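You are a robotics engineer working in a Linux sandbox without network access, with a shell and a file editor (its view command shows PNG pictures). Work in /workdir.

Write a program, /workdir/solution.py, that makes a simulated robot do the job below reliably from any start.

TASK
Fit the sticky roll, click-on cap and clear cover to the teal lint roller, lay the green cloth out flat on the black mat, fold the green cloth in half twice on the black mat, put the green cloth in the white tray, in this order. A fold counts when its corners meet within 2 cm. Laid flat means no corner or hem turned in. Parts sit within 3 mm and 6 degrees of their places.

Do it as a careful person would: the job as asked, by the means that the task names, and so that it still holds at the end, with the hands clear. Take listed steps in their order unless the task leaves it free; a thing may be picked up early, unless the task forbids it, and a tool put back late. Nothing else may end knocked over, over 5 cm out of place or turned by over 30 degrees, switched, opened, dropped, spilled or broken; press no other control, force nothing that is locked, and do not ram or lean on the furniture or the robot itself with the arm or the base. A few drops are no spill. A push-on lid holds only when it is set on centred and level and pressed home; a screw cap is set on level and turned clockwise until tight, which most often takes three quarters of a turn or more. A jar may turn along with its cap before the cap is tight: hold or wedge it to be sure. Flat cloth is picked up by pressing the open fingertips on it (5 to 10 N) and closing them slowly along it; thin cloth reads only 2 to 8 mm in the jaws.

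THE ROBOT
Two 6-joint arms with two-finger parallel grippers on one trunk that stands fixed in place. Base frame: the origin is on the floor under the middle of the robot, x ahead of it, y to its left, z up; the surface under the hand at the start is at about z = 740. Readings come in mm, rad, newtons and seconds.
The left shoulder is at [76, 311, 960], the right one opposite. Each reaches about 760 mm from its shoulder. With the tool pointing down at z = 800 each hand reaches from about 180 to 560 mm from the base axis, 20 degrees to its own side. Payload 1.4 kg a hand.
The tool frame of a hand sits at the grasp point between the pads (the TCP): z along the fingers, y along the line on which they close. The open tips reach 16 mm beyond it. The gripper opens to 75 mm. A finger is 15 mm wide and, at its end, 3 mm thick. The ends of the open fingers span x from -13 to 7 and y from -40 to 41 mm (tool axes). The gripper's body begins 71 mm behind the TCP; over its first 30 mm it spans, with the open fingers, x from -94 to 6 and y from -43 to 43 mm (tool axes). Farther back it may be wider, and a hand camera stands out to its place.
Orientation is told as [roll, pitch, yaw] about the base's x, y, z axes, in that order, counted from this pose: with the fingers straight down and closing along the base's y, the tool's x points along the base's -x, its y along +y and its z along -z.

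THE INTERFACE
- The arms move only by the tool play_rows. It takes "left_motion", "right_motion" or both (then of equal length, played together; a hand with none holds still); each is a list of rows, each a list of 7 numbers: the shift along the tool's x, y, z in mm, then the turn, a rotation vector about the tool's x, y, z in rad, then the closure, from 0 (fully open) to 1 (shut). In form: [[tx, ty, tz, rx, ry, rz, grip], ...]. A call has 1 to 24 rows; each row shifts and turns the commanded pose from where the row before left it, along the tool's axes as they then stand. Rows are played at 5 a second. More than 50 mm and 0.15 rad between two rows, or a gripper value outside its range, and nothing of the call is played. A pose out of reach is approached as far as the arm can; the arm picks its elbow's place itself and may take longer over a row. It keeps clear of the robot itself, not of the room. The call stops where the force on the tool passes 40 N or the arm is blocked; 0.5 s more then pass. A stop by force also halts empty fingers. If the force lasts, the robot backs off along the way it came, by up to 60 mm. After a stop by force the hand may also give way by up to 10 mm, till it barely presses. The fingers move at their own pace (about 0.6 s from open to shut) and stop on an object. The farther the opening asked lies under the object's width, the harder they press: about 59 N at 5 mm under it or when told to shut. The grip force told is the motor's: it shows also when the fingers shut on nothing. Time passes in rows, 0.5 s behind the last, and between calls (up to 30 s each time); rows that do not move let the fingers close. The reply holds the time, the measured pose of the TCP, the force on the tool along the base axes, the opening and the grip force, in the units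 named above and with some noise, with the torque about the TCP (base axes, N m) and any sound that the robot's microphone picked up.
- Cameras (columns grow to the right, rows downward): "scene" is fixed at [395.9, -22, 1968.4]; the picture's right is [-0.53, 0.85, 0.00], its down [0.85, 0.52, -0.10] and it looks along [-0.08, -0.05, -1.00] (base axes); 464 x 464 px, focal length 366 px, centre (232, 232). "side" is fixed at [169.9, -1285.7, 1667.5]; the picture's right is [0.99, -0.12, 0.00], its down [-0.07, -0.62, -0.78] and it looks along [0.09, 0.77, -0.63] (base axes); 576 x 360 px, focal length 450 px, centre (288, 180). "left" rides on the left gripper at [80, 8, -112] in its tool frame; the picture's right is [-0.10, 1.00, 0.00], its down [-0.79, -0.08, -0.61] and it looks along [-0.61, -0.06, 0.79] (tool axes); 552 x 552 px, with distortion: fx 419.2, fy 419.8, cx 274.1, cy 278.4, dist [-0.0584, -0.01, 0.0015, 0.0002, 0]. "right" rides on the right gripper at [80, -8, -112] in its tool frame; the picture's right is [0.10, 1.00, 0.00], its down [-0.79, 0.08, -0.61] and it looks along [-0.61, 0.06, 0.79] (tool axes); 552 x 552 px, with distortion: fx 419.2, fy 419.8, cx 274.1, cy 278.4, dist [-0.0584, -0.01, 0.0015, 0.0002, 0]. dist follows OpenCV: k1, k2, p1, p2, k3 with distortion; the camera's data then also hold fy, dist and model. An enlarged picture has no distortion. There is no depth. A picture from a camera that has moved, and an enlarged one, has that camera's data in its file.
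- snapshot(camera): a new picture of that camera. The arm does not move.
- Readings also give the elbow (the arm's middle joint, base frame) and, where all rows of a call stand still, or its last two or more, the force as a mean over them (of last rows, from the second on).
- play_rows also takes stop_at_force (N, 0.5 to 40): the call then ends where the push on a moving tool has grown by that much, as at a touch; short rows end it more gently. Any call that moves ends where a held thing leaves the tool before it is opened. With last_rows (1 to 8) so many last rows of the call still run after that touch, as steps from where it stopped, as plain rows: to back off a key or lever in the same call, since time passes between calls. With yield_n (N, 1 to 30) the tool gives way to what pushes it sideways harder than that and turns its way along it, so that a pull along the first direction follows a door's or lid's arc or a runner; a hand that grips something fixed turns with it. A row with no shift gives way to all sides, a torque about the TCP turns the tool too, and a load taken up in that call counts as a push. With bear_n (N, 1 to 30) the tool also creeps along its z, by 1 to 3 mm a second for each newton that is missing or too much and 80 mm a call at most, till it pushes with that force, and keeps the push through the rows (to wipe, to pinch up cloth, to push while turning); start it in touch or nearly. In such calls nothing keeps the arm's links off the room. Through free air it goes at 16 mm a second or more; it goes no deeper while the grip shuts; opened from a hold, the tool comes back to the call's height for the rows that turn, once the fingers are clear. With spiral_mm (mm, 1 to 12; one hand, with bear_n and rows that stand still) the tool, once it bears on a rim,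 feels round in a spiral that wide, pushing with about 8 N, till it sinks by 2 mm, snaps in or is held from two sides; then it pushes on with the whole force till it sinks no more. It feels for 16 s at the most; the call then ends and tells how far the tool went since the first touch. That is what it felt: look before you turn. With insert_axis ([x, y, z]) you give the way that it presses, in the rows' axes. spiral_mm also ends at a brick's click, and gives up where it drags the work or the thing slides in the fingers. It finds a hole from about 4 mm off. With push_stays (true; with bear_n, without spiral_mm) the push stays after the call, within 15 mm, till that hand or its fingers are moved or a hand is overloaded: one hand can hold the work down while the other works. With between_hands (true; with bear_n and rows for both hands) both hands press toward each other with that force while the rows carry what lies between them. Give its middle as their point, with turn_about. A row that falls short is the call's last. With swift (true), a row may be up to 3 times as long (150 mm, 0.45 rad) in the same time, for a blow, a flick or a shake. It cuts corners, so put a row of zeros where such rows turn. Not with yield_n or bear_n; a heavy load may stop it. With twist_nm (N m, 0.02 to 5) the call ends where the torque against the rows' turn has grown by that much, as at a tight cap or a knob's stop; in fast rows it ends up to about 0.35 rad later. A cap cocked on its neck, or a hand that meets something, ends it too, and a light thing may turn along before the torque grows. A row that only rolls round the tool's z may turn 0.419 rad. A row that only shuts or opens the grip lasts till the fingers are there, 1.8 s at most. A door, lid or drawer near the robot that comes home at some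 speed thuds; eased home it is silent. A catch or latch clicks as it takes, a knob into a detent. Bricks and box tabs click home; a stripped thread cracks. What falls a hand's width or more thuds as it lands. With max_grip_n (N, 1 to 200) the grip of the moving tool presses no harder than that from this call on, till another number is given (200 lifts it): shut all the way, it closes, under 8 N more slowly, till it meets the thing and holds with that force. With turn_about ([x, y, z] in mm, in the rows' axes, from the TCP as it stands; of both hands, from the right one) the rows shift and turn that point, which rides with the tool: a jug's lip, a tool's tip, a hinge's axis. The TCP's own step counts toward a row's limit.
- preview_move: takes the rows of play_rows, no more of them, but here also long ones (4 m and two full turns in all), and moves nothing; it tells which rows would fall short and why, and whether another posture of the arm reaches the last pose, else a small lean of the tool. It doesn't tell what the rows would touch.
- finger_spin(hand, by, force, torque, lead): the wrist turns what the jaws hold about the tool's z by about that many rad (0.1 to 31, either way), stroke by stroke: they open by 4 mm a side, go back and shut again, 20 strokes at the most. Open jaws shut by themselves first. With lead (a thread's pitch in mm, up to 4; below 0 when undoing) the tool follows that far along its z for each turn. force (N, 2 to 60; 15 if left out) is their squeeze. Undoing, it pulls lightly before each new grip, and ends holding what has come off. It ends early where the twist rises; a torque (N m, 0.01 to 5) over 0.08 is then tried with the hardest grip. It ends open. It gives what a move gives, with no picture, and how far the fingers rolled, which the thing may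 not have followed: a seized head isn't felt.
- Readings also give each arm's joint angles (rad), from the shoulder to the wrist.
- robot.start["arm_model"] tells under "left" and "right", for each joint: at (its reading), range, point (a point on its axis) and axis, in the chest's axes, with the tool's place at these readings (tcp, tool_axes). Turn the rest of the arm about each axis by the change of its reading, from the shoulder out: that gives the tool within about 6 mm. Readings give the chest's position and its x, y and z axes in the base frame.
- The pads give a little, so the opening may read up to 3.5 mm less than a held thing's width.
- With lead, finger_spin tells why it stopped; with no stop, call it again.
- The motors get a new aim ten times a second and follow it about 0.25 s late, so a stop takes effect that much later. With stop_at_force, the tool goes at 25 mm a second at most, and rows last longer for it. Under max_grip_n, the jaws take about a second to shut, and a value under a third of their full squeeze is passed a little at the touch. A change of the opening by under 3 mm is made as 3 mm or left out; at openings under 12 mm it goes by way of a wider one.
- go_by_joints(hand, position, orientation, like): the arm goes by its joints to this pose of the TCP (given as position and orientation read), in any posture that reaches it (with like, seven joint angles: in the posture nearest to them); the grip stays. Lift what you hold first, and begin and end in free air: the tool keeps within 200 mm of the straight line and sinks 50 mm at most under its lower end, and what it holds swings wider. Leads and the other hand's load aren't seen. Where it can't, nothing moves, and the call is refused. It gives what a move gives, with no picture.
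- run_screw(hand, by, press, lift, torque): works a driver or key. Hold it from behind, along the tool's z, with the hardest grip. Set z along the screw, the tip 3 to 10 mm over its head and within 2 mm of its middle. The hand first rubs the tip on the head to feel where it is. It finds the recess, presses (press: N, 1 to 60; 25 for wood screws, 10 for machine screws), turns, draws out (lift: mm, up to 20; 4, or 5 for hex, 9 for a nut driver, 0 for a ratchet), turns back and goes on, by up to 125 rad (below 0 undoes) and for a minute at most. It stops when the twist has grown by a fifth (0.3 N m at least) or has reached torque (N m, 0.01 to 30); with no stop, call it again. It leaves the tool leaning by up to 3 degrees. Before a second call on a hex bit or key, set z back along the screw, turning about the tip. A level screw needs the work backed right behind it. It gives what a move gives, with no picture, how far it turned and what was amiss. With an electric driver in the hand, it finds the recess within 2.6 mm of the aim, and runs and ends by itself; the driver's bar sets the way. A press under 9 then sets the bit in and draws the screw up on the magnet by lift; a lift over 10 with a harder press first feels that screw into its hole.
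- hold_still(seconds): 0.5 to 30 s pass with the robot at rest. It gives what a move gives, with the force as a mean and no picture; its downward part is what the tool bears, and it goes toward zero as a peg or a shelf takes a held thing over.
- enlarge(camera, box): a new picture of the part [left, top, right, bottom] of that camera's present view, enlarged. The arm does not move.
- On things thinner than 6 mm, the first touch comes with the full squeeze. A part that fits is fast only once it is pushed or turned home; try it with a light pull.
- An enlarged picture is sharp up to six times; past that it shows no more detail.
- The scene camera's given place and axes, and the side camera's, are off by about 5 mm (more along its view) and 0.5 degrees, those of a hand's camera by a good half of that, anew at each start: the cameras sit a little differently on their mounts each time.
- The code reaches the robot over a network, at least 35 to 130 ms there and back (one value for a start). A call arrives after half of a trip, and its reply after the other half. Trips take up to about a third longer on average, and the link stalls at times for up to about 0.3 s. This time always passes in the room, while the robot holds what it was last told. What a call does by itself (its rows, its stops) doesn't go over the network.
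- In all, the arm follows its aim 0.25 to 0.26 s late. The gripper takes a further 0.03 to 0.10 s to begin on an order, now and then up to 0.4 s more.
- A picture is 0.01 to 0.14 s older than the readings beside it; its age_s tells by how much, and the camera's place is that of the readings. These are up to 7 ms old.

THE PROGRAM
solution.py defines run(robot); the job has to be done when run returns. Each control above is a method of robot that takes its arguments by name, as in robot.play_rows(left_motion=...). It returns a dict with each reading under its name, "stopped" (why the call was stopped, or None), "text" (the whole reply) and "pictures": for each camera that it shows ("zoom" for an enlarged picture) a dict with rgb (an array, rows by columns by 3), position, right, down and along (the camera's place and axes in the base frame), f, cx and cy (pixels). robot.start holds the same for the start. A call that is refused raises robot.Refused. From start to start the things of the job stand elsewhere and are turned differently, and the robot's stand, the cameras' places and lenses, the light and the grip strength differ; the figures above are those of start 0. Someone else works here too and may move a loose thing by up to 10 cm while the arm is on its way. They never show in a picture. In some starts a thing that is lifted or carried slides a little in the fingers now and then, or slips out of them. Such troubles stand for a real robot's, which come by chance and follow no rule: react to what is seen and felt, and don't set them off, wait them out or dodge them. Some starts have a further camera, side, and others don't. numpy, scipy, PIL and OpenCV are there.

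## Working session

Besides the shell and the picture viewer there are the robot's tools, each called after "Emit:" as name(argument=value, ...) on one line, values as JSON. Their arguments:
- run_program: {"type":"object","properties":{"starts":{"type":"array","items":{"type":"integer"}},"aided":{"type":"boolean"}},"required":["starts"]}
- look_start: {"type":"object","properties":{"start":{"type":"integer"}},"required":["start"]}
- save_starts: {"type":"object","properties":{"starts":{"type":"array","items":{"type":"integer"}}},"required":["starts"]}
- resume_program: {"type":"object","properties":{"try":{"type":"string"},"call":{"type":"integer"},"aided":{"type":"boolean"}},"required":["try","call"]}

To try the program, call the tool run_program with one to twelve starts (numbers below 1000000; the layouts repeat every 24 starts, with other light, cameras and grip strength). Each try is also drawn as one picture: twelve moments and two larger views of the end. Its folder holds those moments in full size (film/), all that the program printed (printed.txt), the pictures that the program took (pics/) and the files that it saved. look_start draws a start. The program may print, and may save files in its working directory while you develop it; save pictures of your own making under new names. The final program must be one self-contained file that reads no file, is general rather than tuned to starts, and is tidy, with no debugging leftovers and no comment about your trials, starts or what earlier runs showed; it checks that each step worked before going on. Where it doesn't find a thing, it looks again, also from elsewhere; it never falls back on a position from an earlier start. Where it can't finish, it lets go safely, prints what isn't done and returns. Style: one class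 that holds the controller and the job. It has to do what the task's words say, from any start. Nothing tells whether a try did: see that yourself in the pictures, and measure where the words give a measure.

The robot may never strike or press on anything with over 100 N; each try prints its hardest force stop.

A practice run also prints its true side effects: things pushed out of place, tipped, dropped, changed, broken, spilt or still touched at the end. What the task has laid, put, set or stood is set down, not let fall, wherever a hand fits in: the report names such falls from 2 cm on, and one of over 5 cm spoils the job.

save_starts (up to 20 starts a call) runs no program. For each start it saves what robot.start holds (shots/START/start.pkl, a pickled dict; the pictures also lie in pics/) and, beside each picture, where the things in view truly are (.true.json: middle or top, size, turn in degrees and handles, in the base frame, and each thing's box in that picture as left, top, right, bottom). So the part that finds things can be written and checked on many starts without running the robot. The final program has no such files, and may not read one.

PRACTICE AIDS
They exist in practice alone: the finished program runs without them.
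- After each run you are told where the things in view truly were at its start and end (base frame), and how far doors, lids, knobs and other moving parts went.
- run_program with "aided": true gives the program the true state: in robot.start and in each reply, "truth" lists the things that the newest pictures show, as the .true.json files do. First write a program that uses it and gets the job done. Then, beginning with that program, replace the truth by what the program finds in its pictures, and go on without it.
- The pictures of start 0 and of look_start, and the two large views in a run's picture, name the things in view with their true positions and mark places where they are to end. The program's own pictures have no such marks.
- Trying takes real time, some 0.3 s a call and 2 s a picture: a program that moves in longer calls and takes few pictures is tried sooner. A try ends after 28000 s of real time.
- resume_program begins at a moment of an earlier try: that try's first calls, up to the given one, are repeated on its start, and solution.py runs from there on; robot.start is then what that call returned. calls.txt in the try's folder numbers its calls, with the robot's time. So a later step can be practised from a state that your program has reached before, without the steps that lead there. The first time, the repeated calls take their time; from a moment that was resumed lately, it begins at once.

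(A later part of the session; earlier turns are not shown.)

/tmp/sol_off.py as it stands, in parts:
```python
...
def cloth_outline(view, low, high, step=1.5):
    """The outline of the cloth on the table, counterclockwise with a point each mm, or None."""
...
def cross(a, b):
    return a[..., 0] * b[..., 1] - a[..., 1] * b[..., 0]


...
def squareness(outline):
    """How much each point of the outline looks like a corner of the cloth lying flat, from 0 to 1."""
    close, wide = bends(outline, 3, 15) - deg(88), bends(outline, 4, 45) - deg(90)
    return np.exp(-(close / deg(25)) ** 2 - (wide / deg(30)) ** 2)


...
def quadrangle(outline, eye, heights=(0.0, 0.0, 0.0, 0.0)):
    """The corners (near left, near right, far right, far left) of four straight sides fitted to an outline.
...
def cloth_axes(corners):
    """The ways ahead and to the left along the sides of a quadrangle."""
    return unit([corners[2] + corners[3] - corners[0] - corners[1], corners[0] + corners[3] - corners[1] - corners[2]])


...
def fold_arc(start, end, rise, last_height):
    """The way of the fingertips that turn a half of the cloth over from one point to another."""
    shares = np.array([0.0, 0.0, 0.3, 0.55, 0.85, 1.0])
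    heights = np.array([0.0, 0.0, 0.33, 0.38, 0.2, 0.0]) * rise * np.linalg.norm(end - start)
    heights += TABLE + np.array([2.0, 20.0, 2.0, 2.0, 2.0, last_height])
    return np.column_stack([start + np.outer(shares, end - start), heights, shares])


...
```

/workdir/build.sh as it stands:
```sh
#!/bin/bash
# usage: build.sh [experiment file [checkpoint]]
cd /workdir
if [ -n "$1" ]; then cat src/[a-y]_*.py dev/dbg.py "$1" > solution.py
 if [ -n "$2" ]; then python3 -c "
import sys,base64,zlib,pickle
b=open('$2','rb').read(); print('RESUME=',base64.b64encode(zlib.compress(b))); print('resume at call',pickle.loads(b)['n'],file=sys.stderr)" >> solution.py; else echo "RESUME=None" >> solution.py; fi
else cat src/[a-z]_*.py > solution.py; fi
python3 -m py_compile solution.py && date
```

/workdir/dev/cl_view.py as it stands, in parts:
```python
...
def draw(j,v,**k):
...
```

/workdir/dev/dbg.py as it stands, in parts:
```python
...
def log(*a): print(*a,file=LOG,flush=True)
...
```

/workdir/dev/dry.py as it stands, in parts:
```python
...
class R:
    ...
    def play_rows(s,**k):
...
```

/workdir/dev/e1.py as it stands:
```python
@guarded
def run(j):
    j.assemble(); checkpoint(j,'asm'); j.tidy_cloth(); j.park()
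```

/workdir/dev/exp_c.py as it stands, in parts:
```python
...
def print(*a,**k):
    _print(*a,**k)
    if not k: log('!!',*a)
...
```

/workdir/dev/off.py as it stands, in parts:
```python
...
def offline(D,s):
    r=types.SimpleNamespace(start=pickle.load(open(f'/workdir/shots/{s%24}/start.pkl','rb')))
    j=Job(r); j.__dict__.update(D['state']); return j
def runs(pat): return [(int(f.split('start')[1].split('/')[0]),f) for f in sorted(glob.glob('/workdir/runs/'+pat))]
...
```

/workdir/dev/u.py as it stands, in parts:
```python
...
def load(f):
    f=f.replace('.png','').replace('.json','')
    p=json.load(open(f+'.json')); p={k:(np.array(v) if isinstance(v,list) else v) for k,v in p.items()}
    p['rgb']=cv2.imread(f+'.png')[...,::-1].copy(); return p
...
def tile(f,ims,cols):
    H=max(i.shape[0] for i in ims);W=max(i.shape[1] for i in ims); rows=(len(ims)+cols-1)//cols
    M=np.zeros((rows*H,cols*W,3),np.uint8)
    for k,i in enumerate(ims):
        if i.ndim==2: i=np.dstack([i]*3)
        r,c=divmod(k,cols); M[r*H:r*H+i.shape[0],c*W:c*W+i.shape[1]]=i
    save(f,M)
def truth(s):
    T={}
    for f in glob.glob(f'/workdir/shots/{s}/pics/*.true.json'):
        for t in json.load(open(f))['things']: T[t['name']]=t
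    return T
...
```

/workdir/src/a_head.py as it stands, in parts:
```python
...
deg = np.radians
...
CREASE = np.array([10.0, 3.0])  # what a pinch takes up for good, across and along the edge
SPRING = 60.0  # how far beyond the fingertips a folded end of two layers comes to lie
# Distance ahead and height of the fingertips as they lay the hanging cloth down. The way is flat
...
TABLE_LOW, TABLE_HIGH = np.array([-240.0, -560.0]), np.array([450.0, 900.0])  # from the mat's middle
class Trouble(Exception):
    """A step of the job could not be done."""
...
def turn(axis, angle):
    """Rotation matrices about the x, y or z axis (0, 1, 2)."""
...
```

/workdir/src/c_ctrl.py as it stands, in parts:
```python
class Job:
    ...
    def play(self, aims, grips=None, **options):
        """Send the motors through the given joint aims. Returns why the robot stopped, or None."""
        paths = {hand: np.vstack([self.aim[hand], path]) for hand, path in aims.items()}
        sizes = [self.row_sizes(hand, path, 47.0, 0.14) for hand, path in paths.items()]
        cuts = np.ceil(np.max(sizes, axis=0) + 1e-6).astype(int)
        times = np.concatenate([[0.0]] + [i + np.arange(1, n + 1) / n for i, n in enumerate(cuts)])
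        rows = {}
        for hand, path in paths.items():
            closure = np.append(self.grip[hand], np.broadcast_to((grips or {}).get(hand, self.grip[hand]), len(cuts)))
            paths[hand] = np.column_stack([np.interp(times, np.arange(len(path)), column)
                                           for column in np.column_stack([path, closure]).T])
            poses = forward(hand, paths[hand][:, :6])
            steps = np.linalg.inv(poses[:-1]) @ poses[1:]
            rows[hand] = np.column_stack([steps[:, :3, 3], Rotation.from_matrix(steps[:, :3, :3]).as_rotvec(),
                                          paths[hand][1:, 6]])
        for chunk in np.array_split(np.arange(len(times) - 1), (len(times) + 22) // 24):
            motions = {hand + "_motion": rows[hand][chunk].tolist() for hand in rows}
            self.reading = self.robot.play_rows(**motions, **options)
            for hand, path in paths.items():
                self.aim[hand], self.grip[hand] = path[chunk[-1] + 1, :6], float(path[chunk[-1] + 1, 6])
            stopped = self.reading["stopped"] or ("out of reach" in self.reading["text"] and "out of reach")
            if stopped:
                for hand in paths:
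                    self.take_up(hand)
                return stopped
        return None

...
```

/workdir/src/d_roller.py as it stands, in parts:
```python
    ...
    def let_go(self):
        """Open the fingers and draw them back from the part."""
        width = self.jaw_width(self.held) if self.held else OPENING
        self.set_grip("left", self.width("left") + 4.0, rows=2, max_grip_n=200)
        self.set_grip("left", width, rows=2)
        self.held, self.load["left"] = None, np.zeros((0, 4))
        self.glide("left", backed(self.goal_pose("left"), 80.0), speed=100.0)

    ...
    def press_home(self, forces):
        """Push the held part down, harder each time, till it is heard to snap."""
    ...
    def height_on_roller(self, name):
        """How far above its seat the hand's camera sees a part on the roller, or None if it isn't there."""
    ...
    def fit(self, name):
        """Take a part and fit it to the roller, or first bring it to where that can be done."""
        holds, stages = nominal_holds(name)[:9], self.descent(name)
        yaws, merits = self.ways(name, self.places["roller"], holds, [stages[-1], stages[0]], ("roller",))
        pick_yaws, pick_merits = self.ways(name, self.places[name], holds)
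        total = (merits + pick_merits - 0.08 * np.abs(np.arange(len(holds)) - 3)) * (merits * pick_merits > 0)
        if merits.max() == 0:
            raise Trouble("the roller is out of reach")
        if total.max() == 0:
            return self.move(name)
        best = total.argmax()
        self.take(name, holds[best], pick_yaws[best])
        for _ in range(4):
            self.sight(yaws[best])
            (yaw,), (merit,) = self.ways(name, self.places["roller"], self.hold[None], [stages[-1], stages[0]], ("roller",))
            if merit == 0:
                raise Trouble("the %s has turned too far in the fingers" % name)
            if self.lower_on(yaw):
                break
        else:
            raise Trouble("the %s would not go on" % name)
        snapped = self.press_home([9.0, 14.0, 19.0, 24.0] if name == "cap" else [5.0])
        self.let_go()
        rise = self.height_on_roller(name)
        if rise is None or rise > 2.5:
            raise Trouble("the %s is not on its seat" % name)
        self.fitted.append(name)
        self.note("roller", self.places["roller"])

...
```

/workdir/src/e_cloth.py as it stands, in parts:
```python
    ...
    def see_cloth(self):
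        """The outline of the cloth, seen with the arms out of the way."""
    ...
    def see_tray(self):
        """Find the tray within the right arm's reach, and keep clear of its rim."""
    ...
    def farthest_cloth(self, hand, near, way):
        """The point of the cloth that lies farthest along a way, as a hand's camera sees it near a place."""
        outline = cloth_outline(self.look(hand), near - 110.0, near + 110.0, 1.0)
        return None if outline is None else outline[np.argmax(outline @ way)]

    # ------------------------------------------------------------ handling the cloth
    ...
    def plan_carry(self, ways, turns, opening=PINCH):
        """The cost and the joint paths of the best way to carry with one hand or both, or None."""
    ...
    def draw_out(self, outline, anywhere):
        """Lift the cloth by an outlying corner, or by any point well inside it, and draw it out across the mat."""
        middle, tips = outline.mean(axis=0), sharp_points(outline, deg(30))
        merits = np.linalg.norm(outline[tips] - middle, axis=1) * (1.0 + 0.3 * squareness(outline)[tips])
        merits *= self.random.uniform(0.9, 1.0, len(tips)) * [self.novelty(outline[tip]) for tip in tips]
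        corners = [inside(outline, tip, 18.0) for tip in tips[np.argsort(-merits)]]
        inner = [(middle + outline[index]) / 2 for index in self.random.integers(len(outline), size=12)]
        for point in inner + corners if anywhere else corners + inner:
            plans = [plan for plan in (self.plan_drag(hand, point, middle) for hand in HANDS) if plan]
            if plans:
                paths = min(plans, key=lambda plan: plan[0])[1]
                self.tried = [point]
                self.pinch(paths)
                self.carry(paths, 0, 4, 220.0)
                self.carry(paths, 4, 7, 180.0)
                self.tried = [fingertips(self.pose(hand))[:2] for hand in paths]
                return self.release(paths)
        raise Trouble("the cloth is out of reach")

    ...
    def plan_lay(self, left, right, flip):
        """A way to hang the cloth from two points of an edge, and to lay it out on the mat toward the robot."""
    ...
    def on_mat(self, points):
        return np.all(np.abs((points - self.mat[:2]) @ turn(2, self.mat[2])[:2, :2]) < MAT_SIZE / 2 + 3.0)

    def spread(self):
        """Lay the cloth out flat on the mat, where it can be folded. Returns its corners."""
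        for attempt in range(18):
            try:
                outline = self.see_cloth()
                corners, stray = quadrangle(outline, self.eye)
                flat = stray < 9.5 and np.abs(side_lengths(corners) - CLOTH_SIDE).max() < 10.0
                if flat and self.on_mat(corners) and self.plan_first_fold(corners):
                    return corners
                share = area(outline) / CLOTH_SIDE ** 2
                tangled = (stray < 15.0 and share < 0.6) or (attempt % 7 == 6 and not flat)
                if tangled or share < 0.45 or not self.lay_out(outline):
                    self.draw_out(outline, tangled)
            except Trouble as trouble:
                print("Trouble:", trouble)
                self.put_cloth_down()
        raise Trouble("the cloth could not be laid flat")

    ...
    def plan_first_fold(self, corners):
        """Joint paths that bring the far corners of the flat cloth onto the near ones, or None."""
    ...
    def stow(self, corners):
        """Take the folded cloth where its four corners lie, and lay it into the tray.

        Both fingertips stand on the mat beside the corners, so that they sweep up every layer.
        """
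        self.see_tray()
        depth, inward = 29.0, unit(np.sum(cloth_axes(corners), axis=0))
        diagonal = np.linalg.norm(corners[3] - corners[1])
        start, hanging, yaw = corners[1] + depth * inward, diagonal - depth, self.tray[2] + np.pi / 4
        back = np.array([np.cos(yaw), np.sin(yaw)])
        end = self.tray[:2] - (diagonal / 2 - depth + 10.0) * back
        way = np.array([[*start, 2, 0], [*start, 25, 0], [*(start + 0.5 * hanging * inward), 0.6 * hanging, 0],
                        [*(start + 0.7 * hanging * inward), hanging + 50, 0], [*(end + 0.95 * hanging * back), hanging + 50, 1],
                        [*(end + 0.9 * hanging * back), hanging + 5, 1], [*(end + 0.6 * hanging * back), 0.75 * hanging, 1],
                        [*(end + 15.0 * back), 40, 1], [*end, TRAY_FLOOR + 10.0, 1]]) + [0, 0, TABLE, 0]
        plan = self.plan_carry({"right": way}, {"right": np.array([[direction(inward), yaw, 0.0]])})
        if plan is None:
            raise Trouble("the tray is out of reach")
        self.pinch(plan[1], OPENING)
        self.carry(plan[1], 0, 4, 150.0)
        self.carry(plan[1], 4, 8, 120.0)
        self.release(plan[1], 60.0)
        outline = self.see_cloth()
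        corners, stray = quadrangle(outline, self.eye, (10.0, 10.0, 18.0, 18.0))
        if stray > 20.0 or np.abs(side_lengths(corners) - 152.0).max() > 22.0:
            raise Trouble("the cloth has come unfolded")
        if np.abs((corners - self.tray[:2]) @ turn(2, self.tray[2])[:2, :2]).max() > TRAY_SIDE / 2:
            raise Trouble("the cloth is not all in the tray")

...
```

View /workdir/dev/t.png

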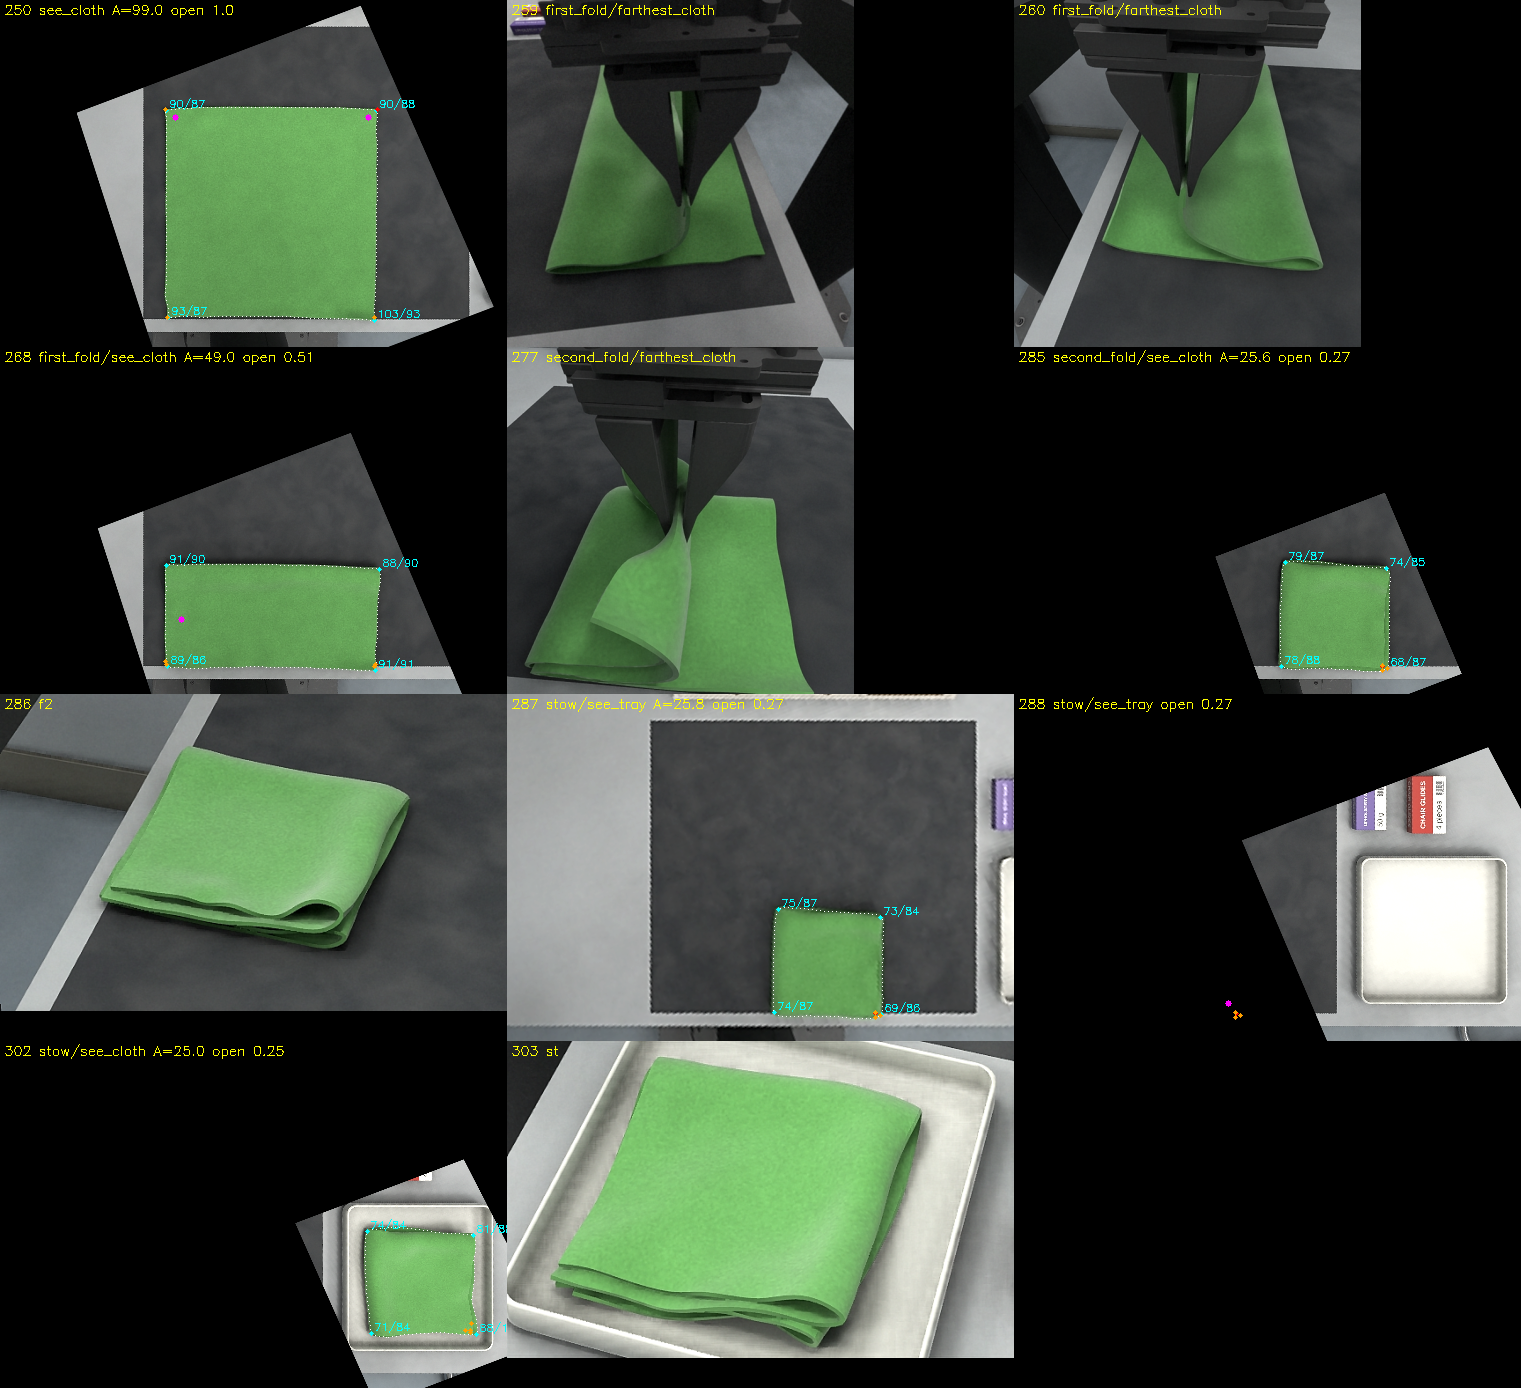

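```bash
cd /workdir && python3 - <<'E'
s=open('src/e_cloth.py').read()
s=s.replace("(diagonal / 2 - depth + 10.0)","(diagonal / 2 - depth + 2.0)")
s=s.replace("""        return None if outline is None else outline[np.argmax(outline @ way)]
""","""        return None if outline is None else outline[np.argmax(outline @ way - 0.2 * np.abs(cross(way, outline - near)))]
""")
s=s.replace("""        outline = self.see_cloth()
        corners, stray = quadrangle(outline, self.eye, (10.0, 10.0, 18.0, 18.0))
""","""        self.see_tray()
        corners, stray = quadrangle(self.see_cloth(), self.eye, (10.0, 10.0, 18.0, 18.0))
""")
s=s.replace("(1.0 + 0.3 * squareness(outline)[tips])","(1.0 + 0.5 * squareness(outline)[tips])")
open('src/e_cloth.py','w').write(s)
s=open('src/a_head.py').read()
s=s.replace("SPRING = 60.0","SPRING = 58.0")
open('src/a_head.py','w').write(s)
s=open('src/c_ctrl.py').read()
s=s.replace("""            self.reading = self.robot.play_rows(**motions, **options)
""","""            try:
                self.reading = self.robot.play_rows(**motions, **options)
            except self.robot.Refused as refusal:
                raise Trouble("a move was refused: %s" % refusal) from refusal
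""")
open('src/c_ctrl.py','w').write(s)
s=open('src/d_roller.py').read()
s=s.replace("""        snapped = self.press_home([9.0, 14.0, 19.0, 24.0] if name == "cap" else [5.0])
        self.let_go()
        rise = self.height_on_roller(name)
        if rise is None or rise > 2.5:
""","""        snapped = self.press_home([9.0, 14.0, 19.0, 24.0, 30.0] if name == "cap" else [5.0])
        self.let_go()
        rise = self.height_on_roller(name)
        if not snapped and (rise is None or rise > 2.5):
""")
open('src/d_roller.py','w').write(s)
E
grep -h "height \|heard" runs/019*/log.txt runs/028*/log.txt | cut -c1-90 | awk '{printf "%s%s", substr($0,1,62), (NR%3? " || " : "\n")}'; grep -c "no longer" runs/01[5-9]*/printed.txt runs/028*/printed.txt; cat runs/019_start{4,5,7,8,10}/printed.txt | sort | uniq -c
cat > dev/x.py <<'E'
from off import *
from u import truth
D=pickle.load(open('runs/028_start1/data.pkl','rb')); j=offline(D,1); done=set()
for s in range(24):
    m=np.array(truth(s)['black mat']['top'][:2])
    if tuple(m) in done: continue
    done.add(tuple(m)); j.mat=np.append(m,0.); j.obstacles={}
    x=max(m[0]-220+36,278.); y=np.clip(0,m[1]-72,m[1]+72); out=[]
    for dx,dy,a in [(0,0,0),(15,0,0),(-10,0,0),(0,-15,0),(0,15,0),(0,0,5),(0,0,-5),(25,-15,5)]:
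        c=np.array([[-1,1],[-1,-1],[1,-1],[1,1]])*157.5@turn(2,deg(a))[:2,:2].T+[x-22+157.5+dx,y+dy]
        r=j.plan_first_fold(c) is not None
        ahead,left=cloth_axes(c); h=np.array([c[0],c[1],c[1]+155*ahead,c[0]+155*ahead]); start,end=h[0]+70*ahead,h[1]+70*ahead
        p=j.plan_carry({'right':fold_arc(start-23*left,end+58*left,1.1,16.)},{'right':np.array([[deg(a),deg(a),0]])},66.)
        out.append(f'{int(r)}{int(p is not None)}{int(j.on_mat(c))}')
    print(s,m,out,j.plan_lay(c[3]-[14,14],c[2]+[-14,14],False) is not None)
E
python3 dev/x.py
```

```text
#112 t=182 height roll 0.1841372235903691 {'name': 'sticky rol ||   #154 play_rows t=234.9: heard: snap || #159 t=240 height cap -0.07774005377837057 {'name': 'click-on 
#200 t=292 height cover 0.3544462382967595 {'name': 'clear cov ||   #68 play_rows t=144.8: heard: thud | stopped in row 15 (left || #113 t=199 height roll 0.30447184666479643 {'name': 'sticky ro
  #141 play_rows t=236.7: heard: snap || #146 t=242 height cap -0.16090384475103292 {'name': 'click-on  || #200 t=309 height cover 0.10386556396667856 {'name': 'clear co
#108 t=197 height roll 0.21469464533890914 {'name': 'sticky ro ||   #136 play_rows t=235.7: heard: snap || #141 t=242 height cap -0.1891971850976688 {'name': 'click-on c
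#178 t=292 height cover 0.156188801551707 {'name': 'clear cove || #113 t=211 height roll 0.11069342385269465 {'name': 'sticky ro ||   #141 play_rows t=248.9: heard: snap
#146 t=255 height cap -0.10422405613110186 {'name': 'click-on  || #185 t=302 height cover 0.30320885421554067 {'name': 'clear co || #93 t=155 height roll 0.13973834457897283 {'name': 'sticky rol
  #118 play_rows t=192.1: heard: snap || #123 t=198 height cap -0.15299304699090044 {'name': 'click-on  || #161 t=250 height cover -0.5512977956637997 {'name': 'clear co
#112 t=199 r=210 height roll 0.6318451030217602 {'name': 'stic ||   #141 play_rows t=238.8: heard: snap || #146 t=244 r=265 height cap 0.14245525675210047 {'name': 'clic
#199 t=323 r=355 height cover 0.36753207531864973 {'name': 'cl || #112 t=207 r=227 height roll 0.13899727128580253 {'name': 'sti ||   #138 play_rows t=246.8: heard: snap
#143 t=252 r=282 height cap 0.02173758384458324 {'name': 'clic || #182 t=304 r=342 height cover -0.5979490015344027 {'name': 'cl || runs/015_start0/printed.txt:0
runs/015_start1/printed.txt:0
runs/016_start0/printed.txt:0
runs/017_start0/printed.txt:0
runs/017_start1/printed.txt:0
runs/018_start0/printed.txt:0
runs/018_start1/printed.txt:0
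runs/019_start10/printed.txt:0
runs/019_start2/printed.txt:0
runs/019_start4/printed.txt:0
runs/019_start5/printed.txt:0
runs/019_start7/printed.txt:0
runs/019_start8/printed.txt:0
runs/028_start1/printed.txt:0
runs/028_start5/printed.txt:0
0 [ 475. -205.] ['111', '111', '111', '111', '111', '111', '111', '111'] True
1 [475. -55.] ['111', '111', '111', '111', '111', '111', '111', '111'] True
2 [ 475. -105.] ['111', '111', '111', '111', '111', '111', '111', '111'] True
4 [ 475. -155.] ['111', '111', '111', '111', '111', '111', '111', '111'] True
5 [ 425. -205.] ['111', '111', '111', '111', '111', '111', '111', '111'] True
7 [ 425. -105.] ['111', '111', '111', '111', '111', '111', '111', '111'] True
9 [525. -55.] ['111', '111', '111', '111', '111', '111', '111', '111'] True
12 [425.  -5.] ['111', '111', '111', '111', '111', '111', '111', '111'] True
22 [475.  -5.] ['111', '111', '111', '111', '111', '111', '111', '111'] True
23 [ 525. -155.] ['111', '111', '111', '111', '111', '111', '111', '111'] True
```

```bash
cd /workdir && cat dev/tr_asm.py dev/tr_cl.py dev/e1.py > dev/exp_c.py; ./build.sh dev/exp_c.py
cat > dev/brief.sh <<'E'
#!/bin/bash
for d in /workdir/runs/$1; do echo "== $(basename $d)"; grep "SEE\|pinch\|!!\|FLAT\|FOLD\|STOW\|Error\|stopped\|reach\|REFUSED\|checkpoint asm" $d/log.txt | sed -e 's/\[\[.*\]\] open/o/' -e "s/, \[[-0-9]*, [-0-9]*, [0-9]*\], \[/ [/g" -e 's/ r=[0-9]*//g' -e 's/ top [0-9]*//g' -e "s/[][(),']//g" -e 's/ sides//' -e 's/ stray / s/' -e 's/ pinch//' -e 's/ t=/@/' -e 's/A=//' | cut -c1-${2:-120} | tr '\n' '|' ; echo; done
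E
chmod +x dev/brief.sh
```

```text
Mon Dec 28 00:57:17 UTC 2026
```

Emit:
run_program(starts=[9,23,12,6], aided=true)

```text
start 9: the program ran to its end; ended at 1248 s after 605 calls; force stops 0; side effects: none; picture: runs/034_start9/film.png
truly, at the start (base frame, mm): teal lint roller middle [675.0, 341.0, 832.0], turned 175.0 degrees; sticky roll middle [513.0, 330.0, 790.0], turned 177.0 degrees; clear cover middle [537.0, 225.0, 800.0], turned -127.0 degrees; click-on cap middle [626.0, 260.0, 746.0], turned -120.0 degrees; green cloth middle [387.0, 342.0, 763.0], its own corners [[299.0, 391.0, 747.0], [380.0, 298.0, 742.0], [321.0, 285.0, 769.0], [482.0, 465.0, 744.0]], 24% lying open; black mat top [525.0, -55.0, 740.0], turned -90.0 degrees; cloth tray top [435.0, -435.0, 744.0], turned -90.0 degrees
truly, at the end (base frame, mm): teal lint roller middle [353.0, 609.0, 832.0], turned -142.0 degrees; sticky roll middle [353.0, 610.0, 864.0], turned -123.0 degrees; clear cover middle [353.0, 610.0, 874.0], turned -55.0 degrees; click-on cap middle [353.0, 609.0, 921.0], turned -8.0 degrees; green cloth middle [497.0, -45.0, 742.0], its own corners [[663.0, -189.0, 742.0], [352.0, -207.0, 750.0], [337.0, 104.0, 755.0], [638.0, 118.0, 742.0]], 99% lying open; black mat top [525.0, -55.0, 740.0], turned -90.0 degrees; cloth tray top [435.0, -435.0, 744.0], turned -90.0 degrees; upholstery soap pack middle [620.0, -345.0, 749.0], turned 0.0 degrees; chair glide pack middle [620.0, -430.0, 749.0], turned 0.0 degrees; white tray middle [435.0, -435.0, 752.0], turned -90.0 degrees; mailer leaflet middle [874.0, -55.0, 873.0], turned -90.0 degrees
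Trouble: the fingers missed the cloth
Trouble: the corners do not meet after the first fold
Trouble: the fingers missed the cloth
Trouble: the cloth could not be carried: it slipped out of the fingers
Trouble: the fingers missed the cloth
Trouble: the fingers missed the cloth
Traceback (most recent call last):
  File "solution.py", line 1867, in tidy_cloth
    corners = self.spread()
  File "solution.py", line 1918, in g
    try: r=f(self,*a,**k)
           ~^^^^^^^^^^^^^
  File "solution.py", line 1773, in spread
    raise Trouble("the cloth could not be laid flat")
<run_path>.Trouble: the cloth could not be laid flat

start 23: the program ran to its end; ended at 512 s after 277 calls; force stops 0; side effects: none; picture: runs/034_start23/film.png
truly, at the start (base frame, mm): teal lint roller middle [520.0, 164.0, 832.0], turned 179.0 degrees; sticky roll middle [571.0, 309.0, 790.0], turned 5.0 degrees; clear cover middle [745.0, 131.0, 800.0], turned 163.0 degrees; click-on cap middle [568.0, 239.0, 746.0], turned 3.0 degrees; green cloth middle [377.0, 240.0, 762.0], its own corners [[288.0, 275.0, 742.0], [375.0, 197.0, 742.0], [309.0, 183.0, 761.0], [475.0, 364.0, 745.0]], 23% lying open; black mat top [525.0, -155.0, 740.0], turned -90.0 degrees; cloth tray top [435.0, -535.0, 744.0], turned -90.0 degrees
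truly, at the end (base frame, mm): teal lint roller middle [429.0, 544.0, 832.0], turned -130.0 degrees; sticky roll middle [430.0, 545.0, 864.0], turned 59.0 degrees; clear cover middle [431.0, 545.0, 874.0], turned -139.0 degrees; click-on cap middle [429.0, 544.0, 921.0], turned 48.0 degrees; green cloth middle [433.0, -538.0, 758.0], its own corners [[364.0, -616.0, 760.0], [360.0, -600.0, 769.0], [354.0, -612.0, 784.0], [364.0, -589.0, 785.0]], 24% lying open; black mat top [525.0, -155.0, 740.0], turned -90.0 degrees; cloth tray top [435.0, -535.0, 744.0], turned -90.0 degrees; white tray middle [435.0, -535.0, 752.0], turned -90.0 degrees

start 12: the program ran to its end; ended at 522 s after 285 calls; force stops 0; side effects: none; picture: runs/034_start12/film.png
truly, at the start (base frame, mm): teal lint roller middle [654.0, 332.0, 832.0], turned -122.0 degrees; sticky roll middle [409.0, 334.0, 790.0], turned 12.0 degrees; clear cover middle [563.0, 461.0, 800.0], turned -91.0 degrees; click-on cap middle [551.0, 284.0, 746.0], turned -97.0 degrees; green cloth middle [301.0, 424.0, 766.0], its own corners [[221.0, 471.0, 751.0], [289.0, 379.0, 741.0], [260.0, 338.0, 789.0], [396.0, 542.0, 746.0]], 22% lying open; black mat top [425.0, -5.0, 740.0], turned -90.0 degrees; cloth tray top [335.0, -385.0, 744.0], turned -90.0 degrees
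truly, at the end (base frame, mm): teal lint roller middle [251.0, 701.0, 832.0], turned -61.0 degrees; sticky roll middle [251.0, 702.0, 864.0], turned 89.0 degrees; clear cover middle [251.0, 703.0, 874.0], turned -25.0 degrees; click-on cap middle [251.0, 701.0, 921.0], turned -32.0 degrees; green cloth middle [345.0, -384.0, 755.0], its own corners [[274.0, -464.0, 769.0], [276.0, -461.0, 773.0], [271.0, -449.0, 780.0], [270.0, -462.0, 749.0]], 25% lying open; black mat top [425.0, -5.0, 740.0], turned -90.0 degrees; cloth tray top [335.0, -385.0, 744.0], turned -90.0 degrees; white tray middle [335.0, -385.0, 752.0], turned -90.0 degrees
Trouble: the fingers missed the cloth

start 6: the program ran to its end; ended at 745 s after 404 calls; force stops 0; side effects: none; picture: runs/034_start6/film.png
truly, at the start (base frame, mm): teal lint roller middle [489.0, 229.0, 832.0], turned 110.0 degrees; sticky roll middle [536.0, 339.0, 790.0], turned -42.0 degrees; clear cover middle [597.0, 251.0, 800.0], turned -68.0 degrees; click-on cap middle [481.0, 440.0, 746.0], turned 120.0 degrees; green cloth middle [332.0, 335.0, 763.0], its own corners [[244.0, 374.0, 742.0], [328.0, 300.0, 742.0], [258.0, 300.0, 756.0], [427.0, 454.0, 745.0]], 22% lying open; black mat top [475.0, -55.0, 740.0], turned -90.0 degrees; cloth tray top [385.0, -435.0, 744.0], turned -90.0 degrees
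truly, at the end (base frame, mm): teal lint roller middle [296.0, 668.0, 832.0], turned 177.0 degrees; sticky roll middle [297.0, 668.0, 864.0], turned 28.0 degrees; clear cover middle [297.0, 668.0, 874.0], turned 12.0 degrees; click-on cap middle [296.0, 668.0, 921.0], turned 160.0 degrees; green cloth middle [387.0, -444.0, 755.0], its own corners [[305.0, -498.0, 759.0], [302.0, -514.0, 750.0], [308.0, -513.0, 749.0], [316.0, -517.0, 746.0]], 27% lying open; black mat top [475.0, -55.0, 740.0], turned -90.0 degrees; cloth tray top [385.0, -435.0, 744.0], turned -90.0 degrees; white tray middle [385.0, -435.0, 752.0], turned -90.0 degrees
Trouble: the cloth could not be carried: stopped in row 7 (left hand): the held thing left the tool; the commanded pose is now the measured one
Trouble: the corners do not meet after the first fold
```

```bash
cd /workdir; dev/brief.sh '034*'; python3 dev/folds.py '034*'
```

```text
== 034_start12
checkpoint asm at call 187|#190@311 SEE 24.0 235 149 197 93 s45.3 o 0.22|!! Trouble: the fingers missed the cloth|#201@332 SEE 24.0 223 154 200 88 s40.7 o 0.22|#207@342  draw_out l 4.3 16 4 o 0.21|#215@365 SEE 53.1 414 83 329 224 s53.8 o 0.54|#222@381  lay_out l 2.9 -82 4 r 3.2 100 4 o 0.47|#231@408 SEE 97.9 312 316 316 309 s4.4 o 0.99|#231@408 FLAT 262 152 255 -160 571 -171 571 145|#238@422  first_fold l 3.2 -91 13 r 2.9 88 12 o 0.93|#251@441 SEE 50.1 319 157 321 157 s5.5 o 0.52|#251@441 FOLD1 318 157 320 157|#258@457  second_fold r 8.4 1 6 o 0.48|#268@472 SEE 25.2 160 158 157 159 s5.1 o 0.26|#268@472 FOLD2 156 159 153 159|#276@494  stow r 8.4 47 4 o 0.21|#285@515 SEE 23.6 151 148 157 159 s7.4 o 0.25|#285@515 STOWED|
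== 034_start23
checkpoint asm at call 192|#195@316 SEE 23.7 232 154 219 72 s40.5 o 0.23|#201@330  draw_out l 2.3 8 4 o 0.22|#209@348 SEE 58.3 370 255 298 124 s37.8 o 0.59|#216@364  lay_out l 3.5 -76 4 r 3.1 104 5 o 0.55|#225@392 SEE 98.9 310 314 318 317 s4.5 o 0.99|#225@392 FLAT 311 77 314 -233 628 -240 628 78|#231@405  first_fold l 2.3 -60 34 r 2.3 58 25 o 0.98|#244@429 SEE 47.5 316 144 321 155 s5.4 o 0.49|#244@429 FOLD1 315 144 320 156|#251@444  second_fold r 6.6 -2 6 o 0.46|#259@467 SEE 24.7 166 144 162 160 s8.7 o 0.25|#259@467 FOLD2 163 144 159 160|#267@488  stow r 8.2 43 4 o 0.2|#277@506 SEE 22.7 155 139 151 160 s10.9 o 0.24|#277@506 STOWED|
== 034_start6
checkpoint asm at call 209|#212@328 SEE 21.5 245 171 229 38 s57.9 o 0.22|#218@342  draw_out l 2.3 22 4 o 0.21|  #219 play_rows@344.0: stopped in row 7 left hand: the held thing left the tool; the commanded pose is now the measured|!! Trouble: the cloth could not be carried: stopped in row 7 left hand: the held thing left the tool; the commanded pose|#225@350 SEE 21.2 239 171 224 42 s57.8 o 0.22|#231@364  draw_out l 3.8 22 4 o 0.2|#239@387 SEE 48.0 419 136 390 109 s72.2 o 0.49|#246@401  draw_out l 3.4 -57 20 o 0.47|#253@423 SEE 64.6 147 245 316 373 s20.2 o 0.65|#260@442  lay_out l 4.6 -56 4 r 3.0 94 39 o 0.61|#269@464 SEE 94.5 312 316 305 302 s27.4 o 0.95|#276@481  lay_out l 2.3 -85 3 r 2.3 96 5 o 0.93|#285@503 SEE 98.7 312 314 320 311 s6.2 o 0.98|#285@503 FLAT 273 161 272 -151 585 -160 584 160|#292@515  first_fold l 3.0 -89 20 r 1.9 87 22 o 0.95|#304@533 SEE 50.0 317 153 322 161 s6.6 o 0.5|!! Trouble: the corners do not meet after the first fold|#306@533 SEE 50.0 317 153 322 161 s6.8 o 0.5|#313@548  draw_out l 3.0 -57 3 o 0.46|#320@565 SEE 38.7 350 138 261 145 s47.0 o 0.4|#327@580  draw_out l 9.9 -47 16 o 0.39|#334@597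 SEE 67.8 316 202 309 236 s11.5 o 0.69|#341@614  lay_out l 3.4 -123 15 r 2.3 59 5 o 0.65|#350@636 SEE 99.4 312 313 319 317 s4.5 o 0.99|#350@636 FLAT 263 158 275 -154 588 -154 581 165|#357@648  first_fold l 3.0 -88 16 r 3.0 88 26 o 0.95|#369@666 SEE 48.4 314 151 325 153 s4.9 o 0.49|#369@666 FOLD1 312 153 324 155|#376@682  second_fold r 7.2 1 9 o 0.45|#386@697 SEE 25.9 164 160 158 163 s5.6 o 0.26|#386@697 FOLD2 164 163 159 166|#394@722  stow r 7.6 48 3 o 0.22|#404@740 SEE 25.4 142 160 170 169 s11.6 o 0.27|#404@740 STOWED|
== 034_start9
checkpoint asm at call 197|#200@297 SEE 23.8 214 156 227 76 s35.7 o 0.24|!! Trouble: the fingers missed the cloth|#211@327 SEE 23.9 211 159 234 73 s34.4 o 0.24|#217@338  draw_out l 5.0 -4 4 o 0.22|#225@358 SEE 40.5 232 180 336 126 s31.9 o 0.42|#232@371  draw_out l 5.0 -35 24 o 0.41|#239@389 SEE 36.3 324 145 357 95 s55.8 o 0.38|#246@404  draw_out l 2.5 -51 4 o 0.36|#253@421 SEE 38.4 386 92 403 119 s63.3 o 0.39|#260@439  draw_out l 3.0 -54 12 o 0.39|#267@457 SEE 43.5 414 121 412 105 s50.4 o 0.45|#273@469  draw_out r 3.2 20 4 o 0.43|#281@489 SEE 42.3 287 272 460 50 s109.2 o 0.44|#288@505  draw_out l 2.0 -35 12 o 0.41|#295@522 SEE 32.6 122 274 113 304 s47.6 o 0.34|#302@536  draw_out l 3.0 -41 12 o 0.33|#309@553 SEE 57.8 276 296 132 326 s29.1 o 0.6|#316@571  lay_out l 3.2 -70 4 r 4.2 79 26 o 0.61|#325@597 SEE 82.7 322 212 321 316 s5.7 o 0.83|#332@616  lay_out l 2.5 -77 46 r 3.2 73 5 o 0.79|#341@651 SEE 100.5 316 318 319 317 s5.1 o 1.0|#341@651 FLAT 335 163 331 -153 649 -156 652 163|#347@664  first_fold l 3.0 -61 33 r 2.0 44 29 o 0.98|#360@684 SEE 50.7 316 156 322 162 s6.1 o 0.52|!! Trouble: the corners do not meet after the first fold|#362@684 SEE 50.7 316 156 322 162 s6.0 o 0.52|#368@702  draw_out l 2.2 -46 4 o 0.47|#375@719 SEE 31.5 272 106 249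 139 s16.6 o 0.33|!! Trouble: the fingers missed the cloth|#388@744 SEE 32.7 272 116 253 135 s17.5 o 0.34|#395@757  draw_out l 3.5 -35 24 o 0.33|#402@775 SEE 31.1 302 101 278 128 s52.9 o 0.32|#409@788  draw_out l 1.2 -42 16 o 0.32|!! Trouble: the cloth could not be carried: it slipped out of the fingers|#416@804 SEE 19.0 74 188 136 185 s19.8 o 0.21|#423@818  draw_out l 3.5 -58 25 o 0.2|#430@840 SEE 35.1 239 182 274 120 s41.3 o 0.37|#436@851  draw_out l 4.0 -13 5 o 0.37|#443@868 SEE 34.7 274 176 263 110 s30.5 o 0.37|#449@881  draw_out l 5.2 -28 5 o 0.34|#456@898 SEE 26.6 265 70 249 157 s43.0 o 0.27|#463@915  draw_out l 3.2 -36 12 o 0.26|#470@932 SEE 44.5 371 179 451 71 s86.7 o 0.46|#477@946  draw_out l 3.0 -52 16 o 0.46|#484@964 SEE 41.1 398 92 419 108 s73.9 o 0.43|#490@976  draw_out r 3.0 19 4 o 0.41|#498@996 SEE 46.0 402 143 490 112 s90.4 o 0.47|#505@1012  draw_out l 3.5 -55 8 o 0.46|#512@1034 SEE 36.3 434 77 424 99 s62.1 o 0.38|#518@1046  draw_out r 2.2 20 4 o 0.37|#526@1066 SEE 42.0 388 133 391 119 s61.2 o 0.43|#533@1082  draw_out l 3.5 -52 16 o 0.43|#540@1100 SEE 35.9 311 111 339 123 s61.4 o 0.37|!! Trouble: the fingers missed the cloth|#551@1121 SEE 35.9 307 109 328 128 s62.7 o 0.37|#558@1135  draw_out l 2.5 -44 16 o 0.36|#565@1152 SEE 43.3 387 125 376 120 s51.3 o 0.45|#572@1168  draw_out l 2.2 -48 20 o 0.44|#579@1185 SEE 52.8 351 123 450 180 s81.2 o 0.54|#586@1200  lay_out l 3.0 -80 4 r 3.0 69 25 o 0.51|#595@1224 SEE 98.7 305 319 320 313 s5.8 o 1.0|!! Trouble: the fingers missed the cloth|
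034_start12 #251 F1 up-low [[4, -1, 14], [-4, 1, 12]] w [(3.2, [-91, 13]), (2.9, [88, 12])] drag [[-1, -1], [4, -4]] A=50.1 sides [319, 157, 321, 157] stray 5.5 ok
034_start12 #268 F2 2D 11 3D 15 [[-1, 1, 2], [-5, 2, 11], [3, -6, 13], [2, 4, 16]] w 8.4 A=25.2 sides [160, 158, 157, 159] stray 5.1 ok
034_start12 #285 ST 2D 15 3D 34 [[1, -5, 29], [3, -2, 33], [-2, 10, 40], [-3, -3, 9]] w 8.4 A=23.6 sides [151, 148, 157, 159] stray 7.4 ok
034_start23 #244 F1 up-low [[-1, -7, 26], [3, 12, 2]] w [(2.3, [-60, 34]), (2.3, [58, 25])] drag [[14, 5], [6, -1]] A=47.5 sides [316, 144, 321, 155] stray 5.4 ok
034_start23 #259 F2 2D 29 3D 40 [[-4, -10, 9], [-3, 2, 10], [1, -8, 13], [6, 17, 37]] w 6.6 A=24.7 sides [166, 144, 162, 160] stray 8.7 ok
034_start23 #277 ST 2D 27 3D 37 [[4, -12, 20], [0, 4, 29], [-6, -8, 44], [4, 15, 45]] w 8.2 A=22.7 sides [155, 139, 151, 160] stray 10.9 ok
034_start6 #304 F1 up-low [[9, 3, 14], [-5, 9, 9]] w [(3.0, [-89, 20]), (1.9, [87, 22])] drag [[0, -1], [7, -9]] A=50.0 sides [317, 153, 322, 161] stray 6.6 eet after the first fold
034_start6 #369 F1 up-low [[0, 0, 16], [1, 8, 14]] w [(3.0, [-88, 16]), (3.0, [88, 26])] drag [[1, 1], [1, -2]] A=48.4 sides [314, 151, 325, 153] stray 4.9 ok
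034_start6 #386 F2 2D 22 3D 25 [[7, -6, 4], [0, 0, 6], [-5, -8, 8], [-1, 14, 17]] w 7.2 A=25.9 sides [164, 160, 158, 163] stray 5.6 ok
034_start6 #404 ST 2D 22 3D 26 [[-3, 12, 19], [-6, -4, 10], [0, -2, 9], [8, -6, 6]] w 7.6 A=25.4 sides [142, 160, 170, 169] stray 11.6 ok
034_start9 #360 F1 up-low [[-23, -2, 14], [-11, 6, 10]] w [(3.0, [-61, 33]), (2.0, [44, 29])] drag [[20, 8], [13, 4]] A=50.7 sides [316, 156, 322, 162] stray 6.1 eet after the first fold
```

```bash
cd /workdir && python3 dev/cl_view.py '034_start23' 4 fold stow/see_cloth && cp dev/t.png dev/t1.png; python3 dev/cl_view.py '034_start6' 4 fold stow/see_cloth; ls runs/034_start23 runs/034_start23/film; grep -A14 "FLAT" runs/034_start23/log.txt | cut -c1-230
```

```text
runs/034_start23:
calls.txt
ck_asm.pkl
ck_cal.pkl
ck_cap.pkl
ck_cover.pkl
ck_f1.pkl
ck_f2.pkl
ck_flat.pkl
ck_roll.pkl
ck_see195.pkl
ck_see209.pkl
ck_see225.pkl
ck_see244.pkl
ck_see259.pkl
ck_see277.pkl
data.pkl
film
film.png
log.txt
pics
printed.txt
solution.py

runs/034_start23/film:
00_0s.png
01_34s.png
02_63s.png
03_81s.png
04_108s.png
05_142s.png
06_180s.png
07_229s.png
08_288s.png
09_341s.png
10_421s.png
11_512s.png
#225 t=392 r=473 FLAT [[311, 77], [314, -233], [628, -240], [628, 78]]
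checkpoint flat at call 225
#231 t=405 r=491  pinch ['first_fold'] [('l', 2.3, [613, 54, 739], [-60, 34]), ('r', 2.3, [602, -219, 741], [58, 25])] [[323, -234, 756], [600, -226, 759], [609, 60, 741], [327, 81, 749]] open 0.98 top 759
#232 t=409 r=503   carry 4 [(2.0, [379, 54, 799]), (2.0, [379, -213, 797])] [[323, -234, 756], [380, -218, 813], [384, 59, 799], [327, 81, 749]] open 0.48 top 818
#233 t=409 r=504   farthest left [322.9  78.8]
#234 t=409 r=505   farthest right [ 315.6 -228.7]
#235 t=412 r=512   carry 5 [(2.0, [345, 55, 750]), (2.0, [340, -205, 750])] [[311, -231, 756], [341, -208, 766], [351, 62, 751], [325, 81, 748]] open 0.46 top 768
#240 t=422 r=535  released [[308, -230, 753], [311, -218, 755], [325, 75, 773], [326, 82, 747]] open 0.49 top 773
#240 t=422 r=535  targets {'left': [344, 58], 'right': [338, -208]}
#244 t=429 r=542 SEE A=47.5 sides [316, 144, 321, 155] stray 5.4 [[308, -230, 753], [311, -218, 755], [325, 75, 773], [326, 82, 747]] open 0.49 top 773
#244 t=429 r=542 FOLD1 [315, 144, 320, 156]
checkpoint f1 at call 244
#251 t=444 r=562  pinch ['second_fold'] [('r', 6.6, [379, 47, 742], [-2, 6])] [[309, -222, 753], [313, -211, 756], [329, 82, 774], [340, 82, 746]] open 0.46 top 774
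#252 t=448 r=572   carry 4 [(5.5, [374, -142, 793])] [[309, -221, 753], [312, -209, 756], [312, -126, 820], [328, -114, 792]] open 0.26 top 820
#253 t=448 r=573   farthest right [ 372.3 -224.4]
```

View /workdir/dev/t1.png

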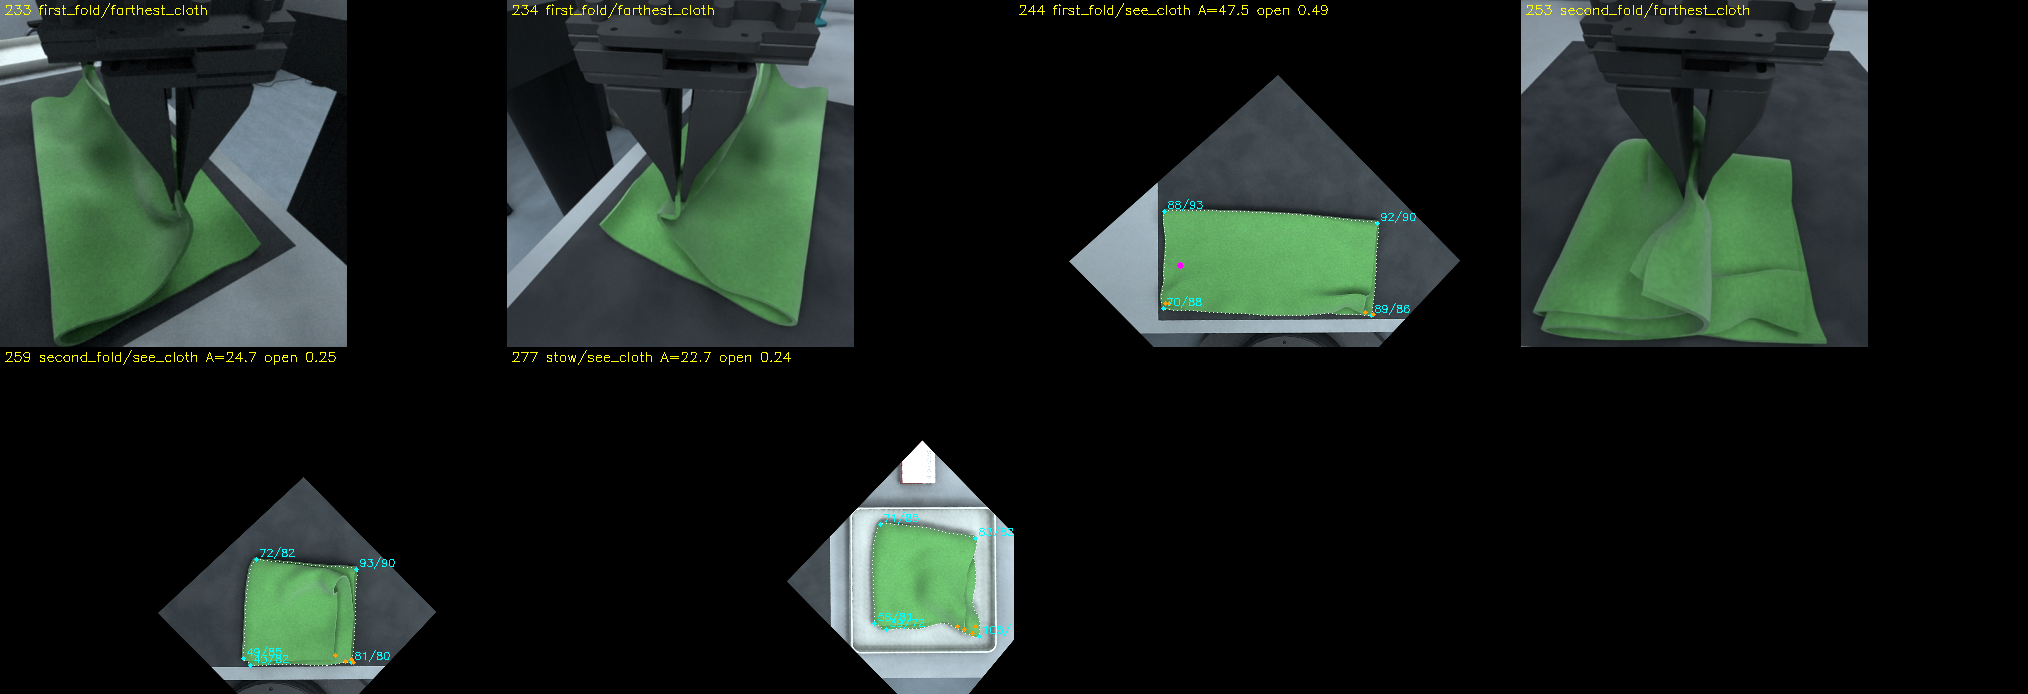

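```bash
cd /workdir && cat > dev/seq.py <<'E'
"""sequence of see_cloth views. usage: seq.py run cols first last"""
from cl_view import *
for s,f in runs(sys.argv[1]+'/data.pkl'):
    D=pickle.load(open(f,'rb')); j=offline(D,s); ims=[]
    for v in D['v']:
        if v['camera']=='scene' and 'pose' in v and 'see_cloth' in v['tag'] and int(sys.argv[3])<=int(v['tag'].split()[0])<=int(sys.argv[4]):
            o=cloth_outline(v,j.mat[:2]+TABLE_LOW,j.mat[:2]+TABLE_HIGH); v['tag']=v['tag'].split()[0]
            ims.append(draw(j,v,low=(o.min(0)+o.max(0))/2-[215,280],size=(430,560),step=1.7))
    tile('dev/t.png',ims,int(sys.argv[2]))
E
python3 dev/seq.py 034_start9 6 200 590
```

```text
(no output)
```

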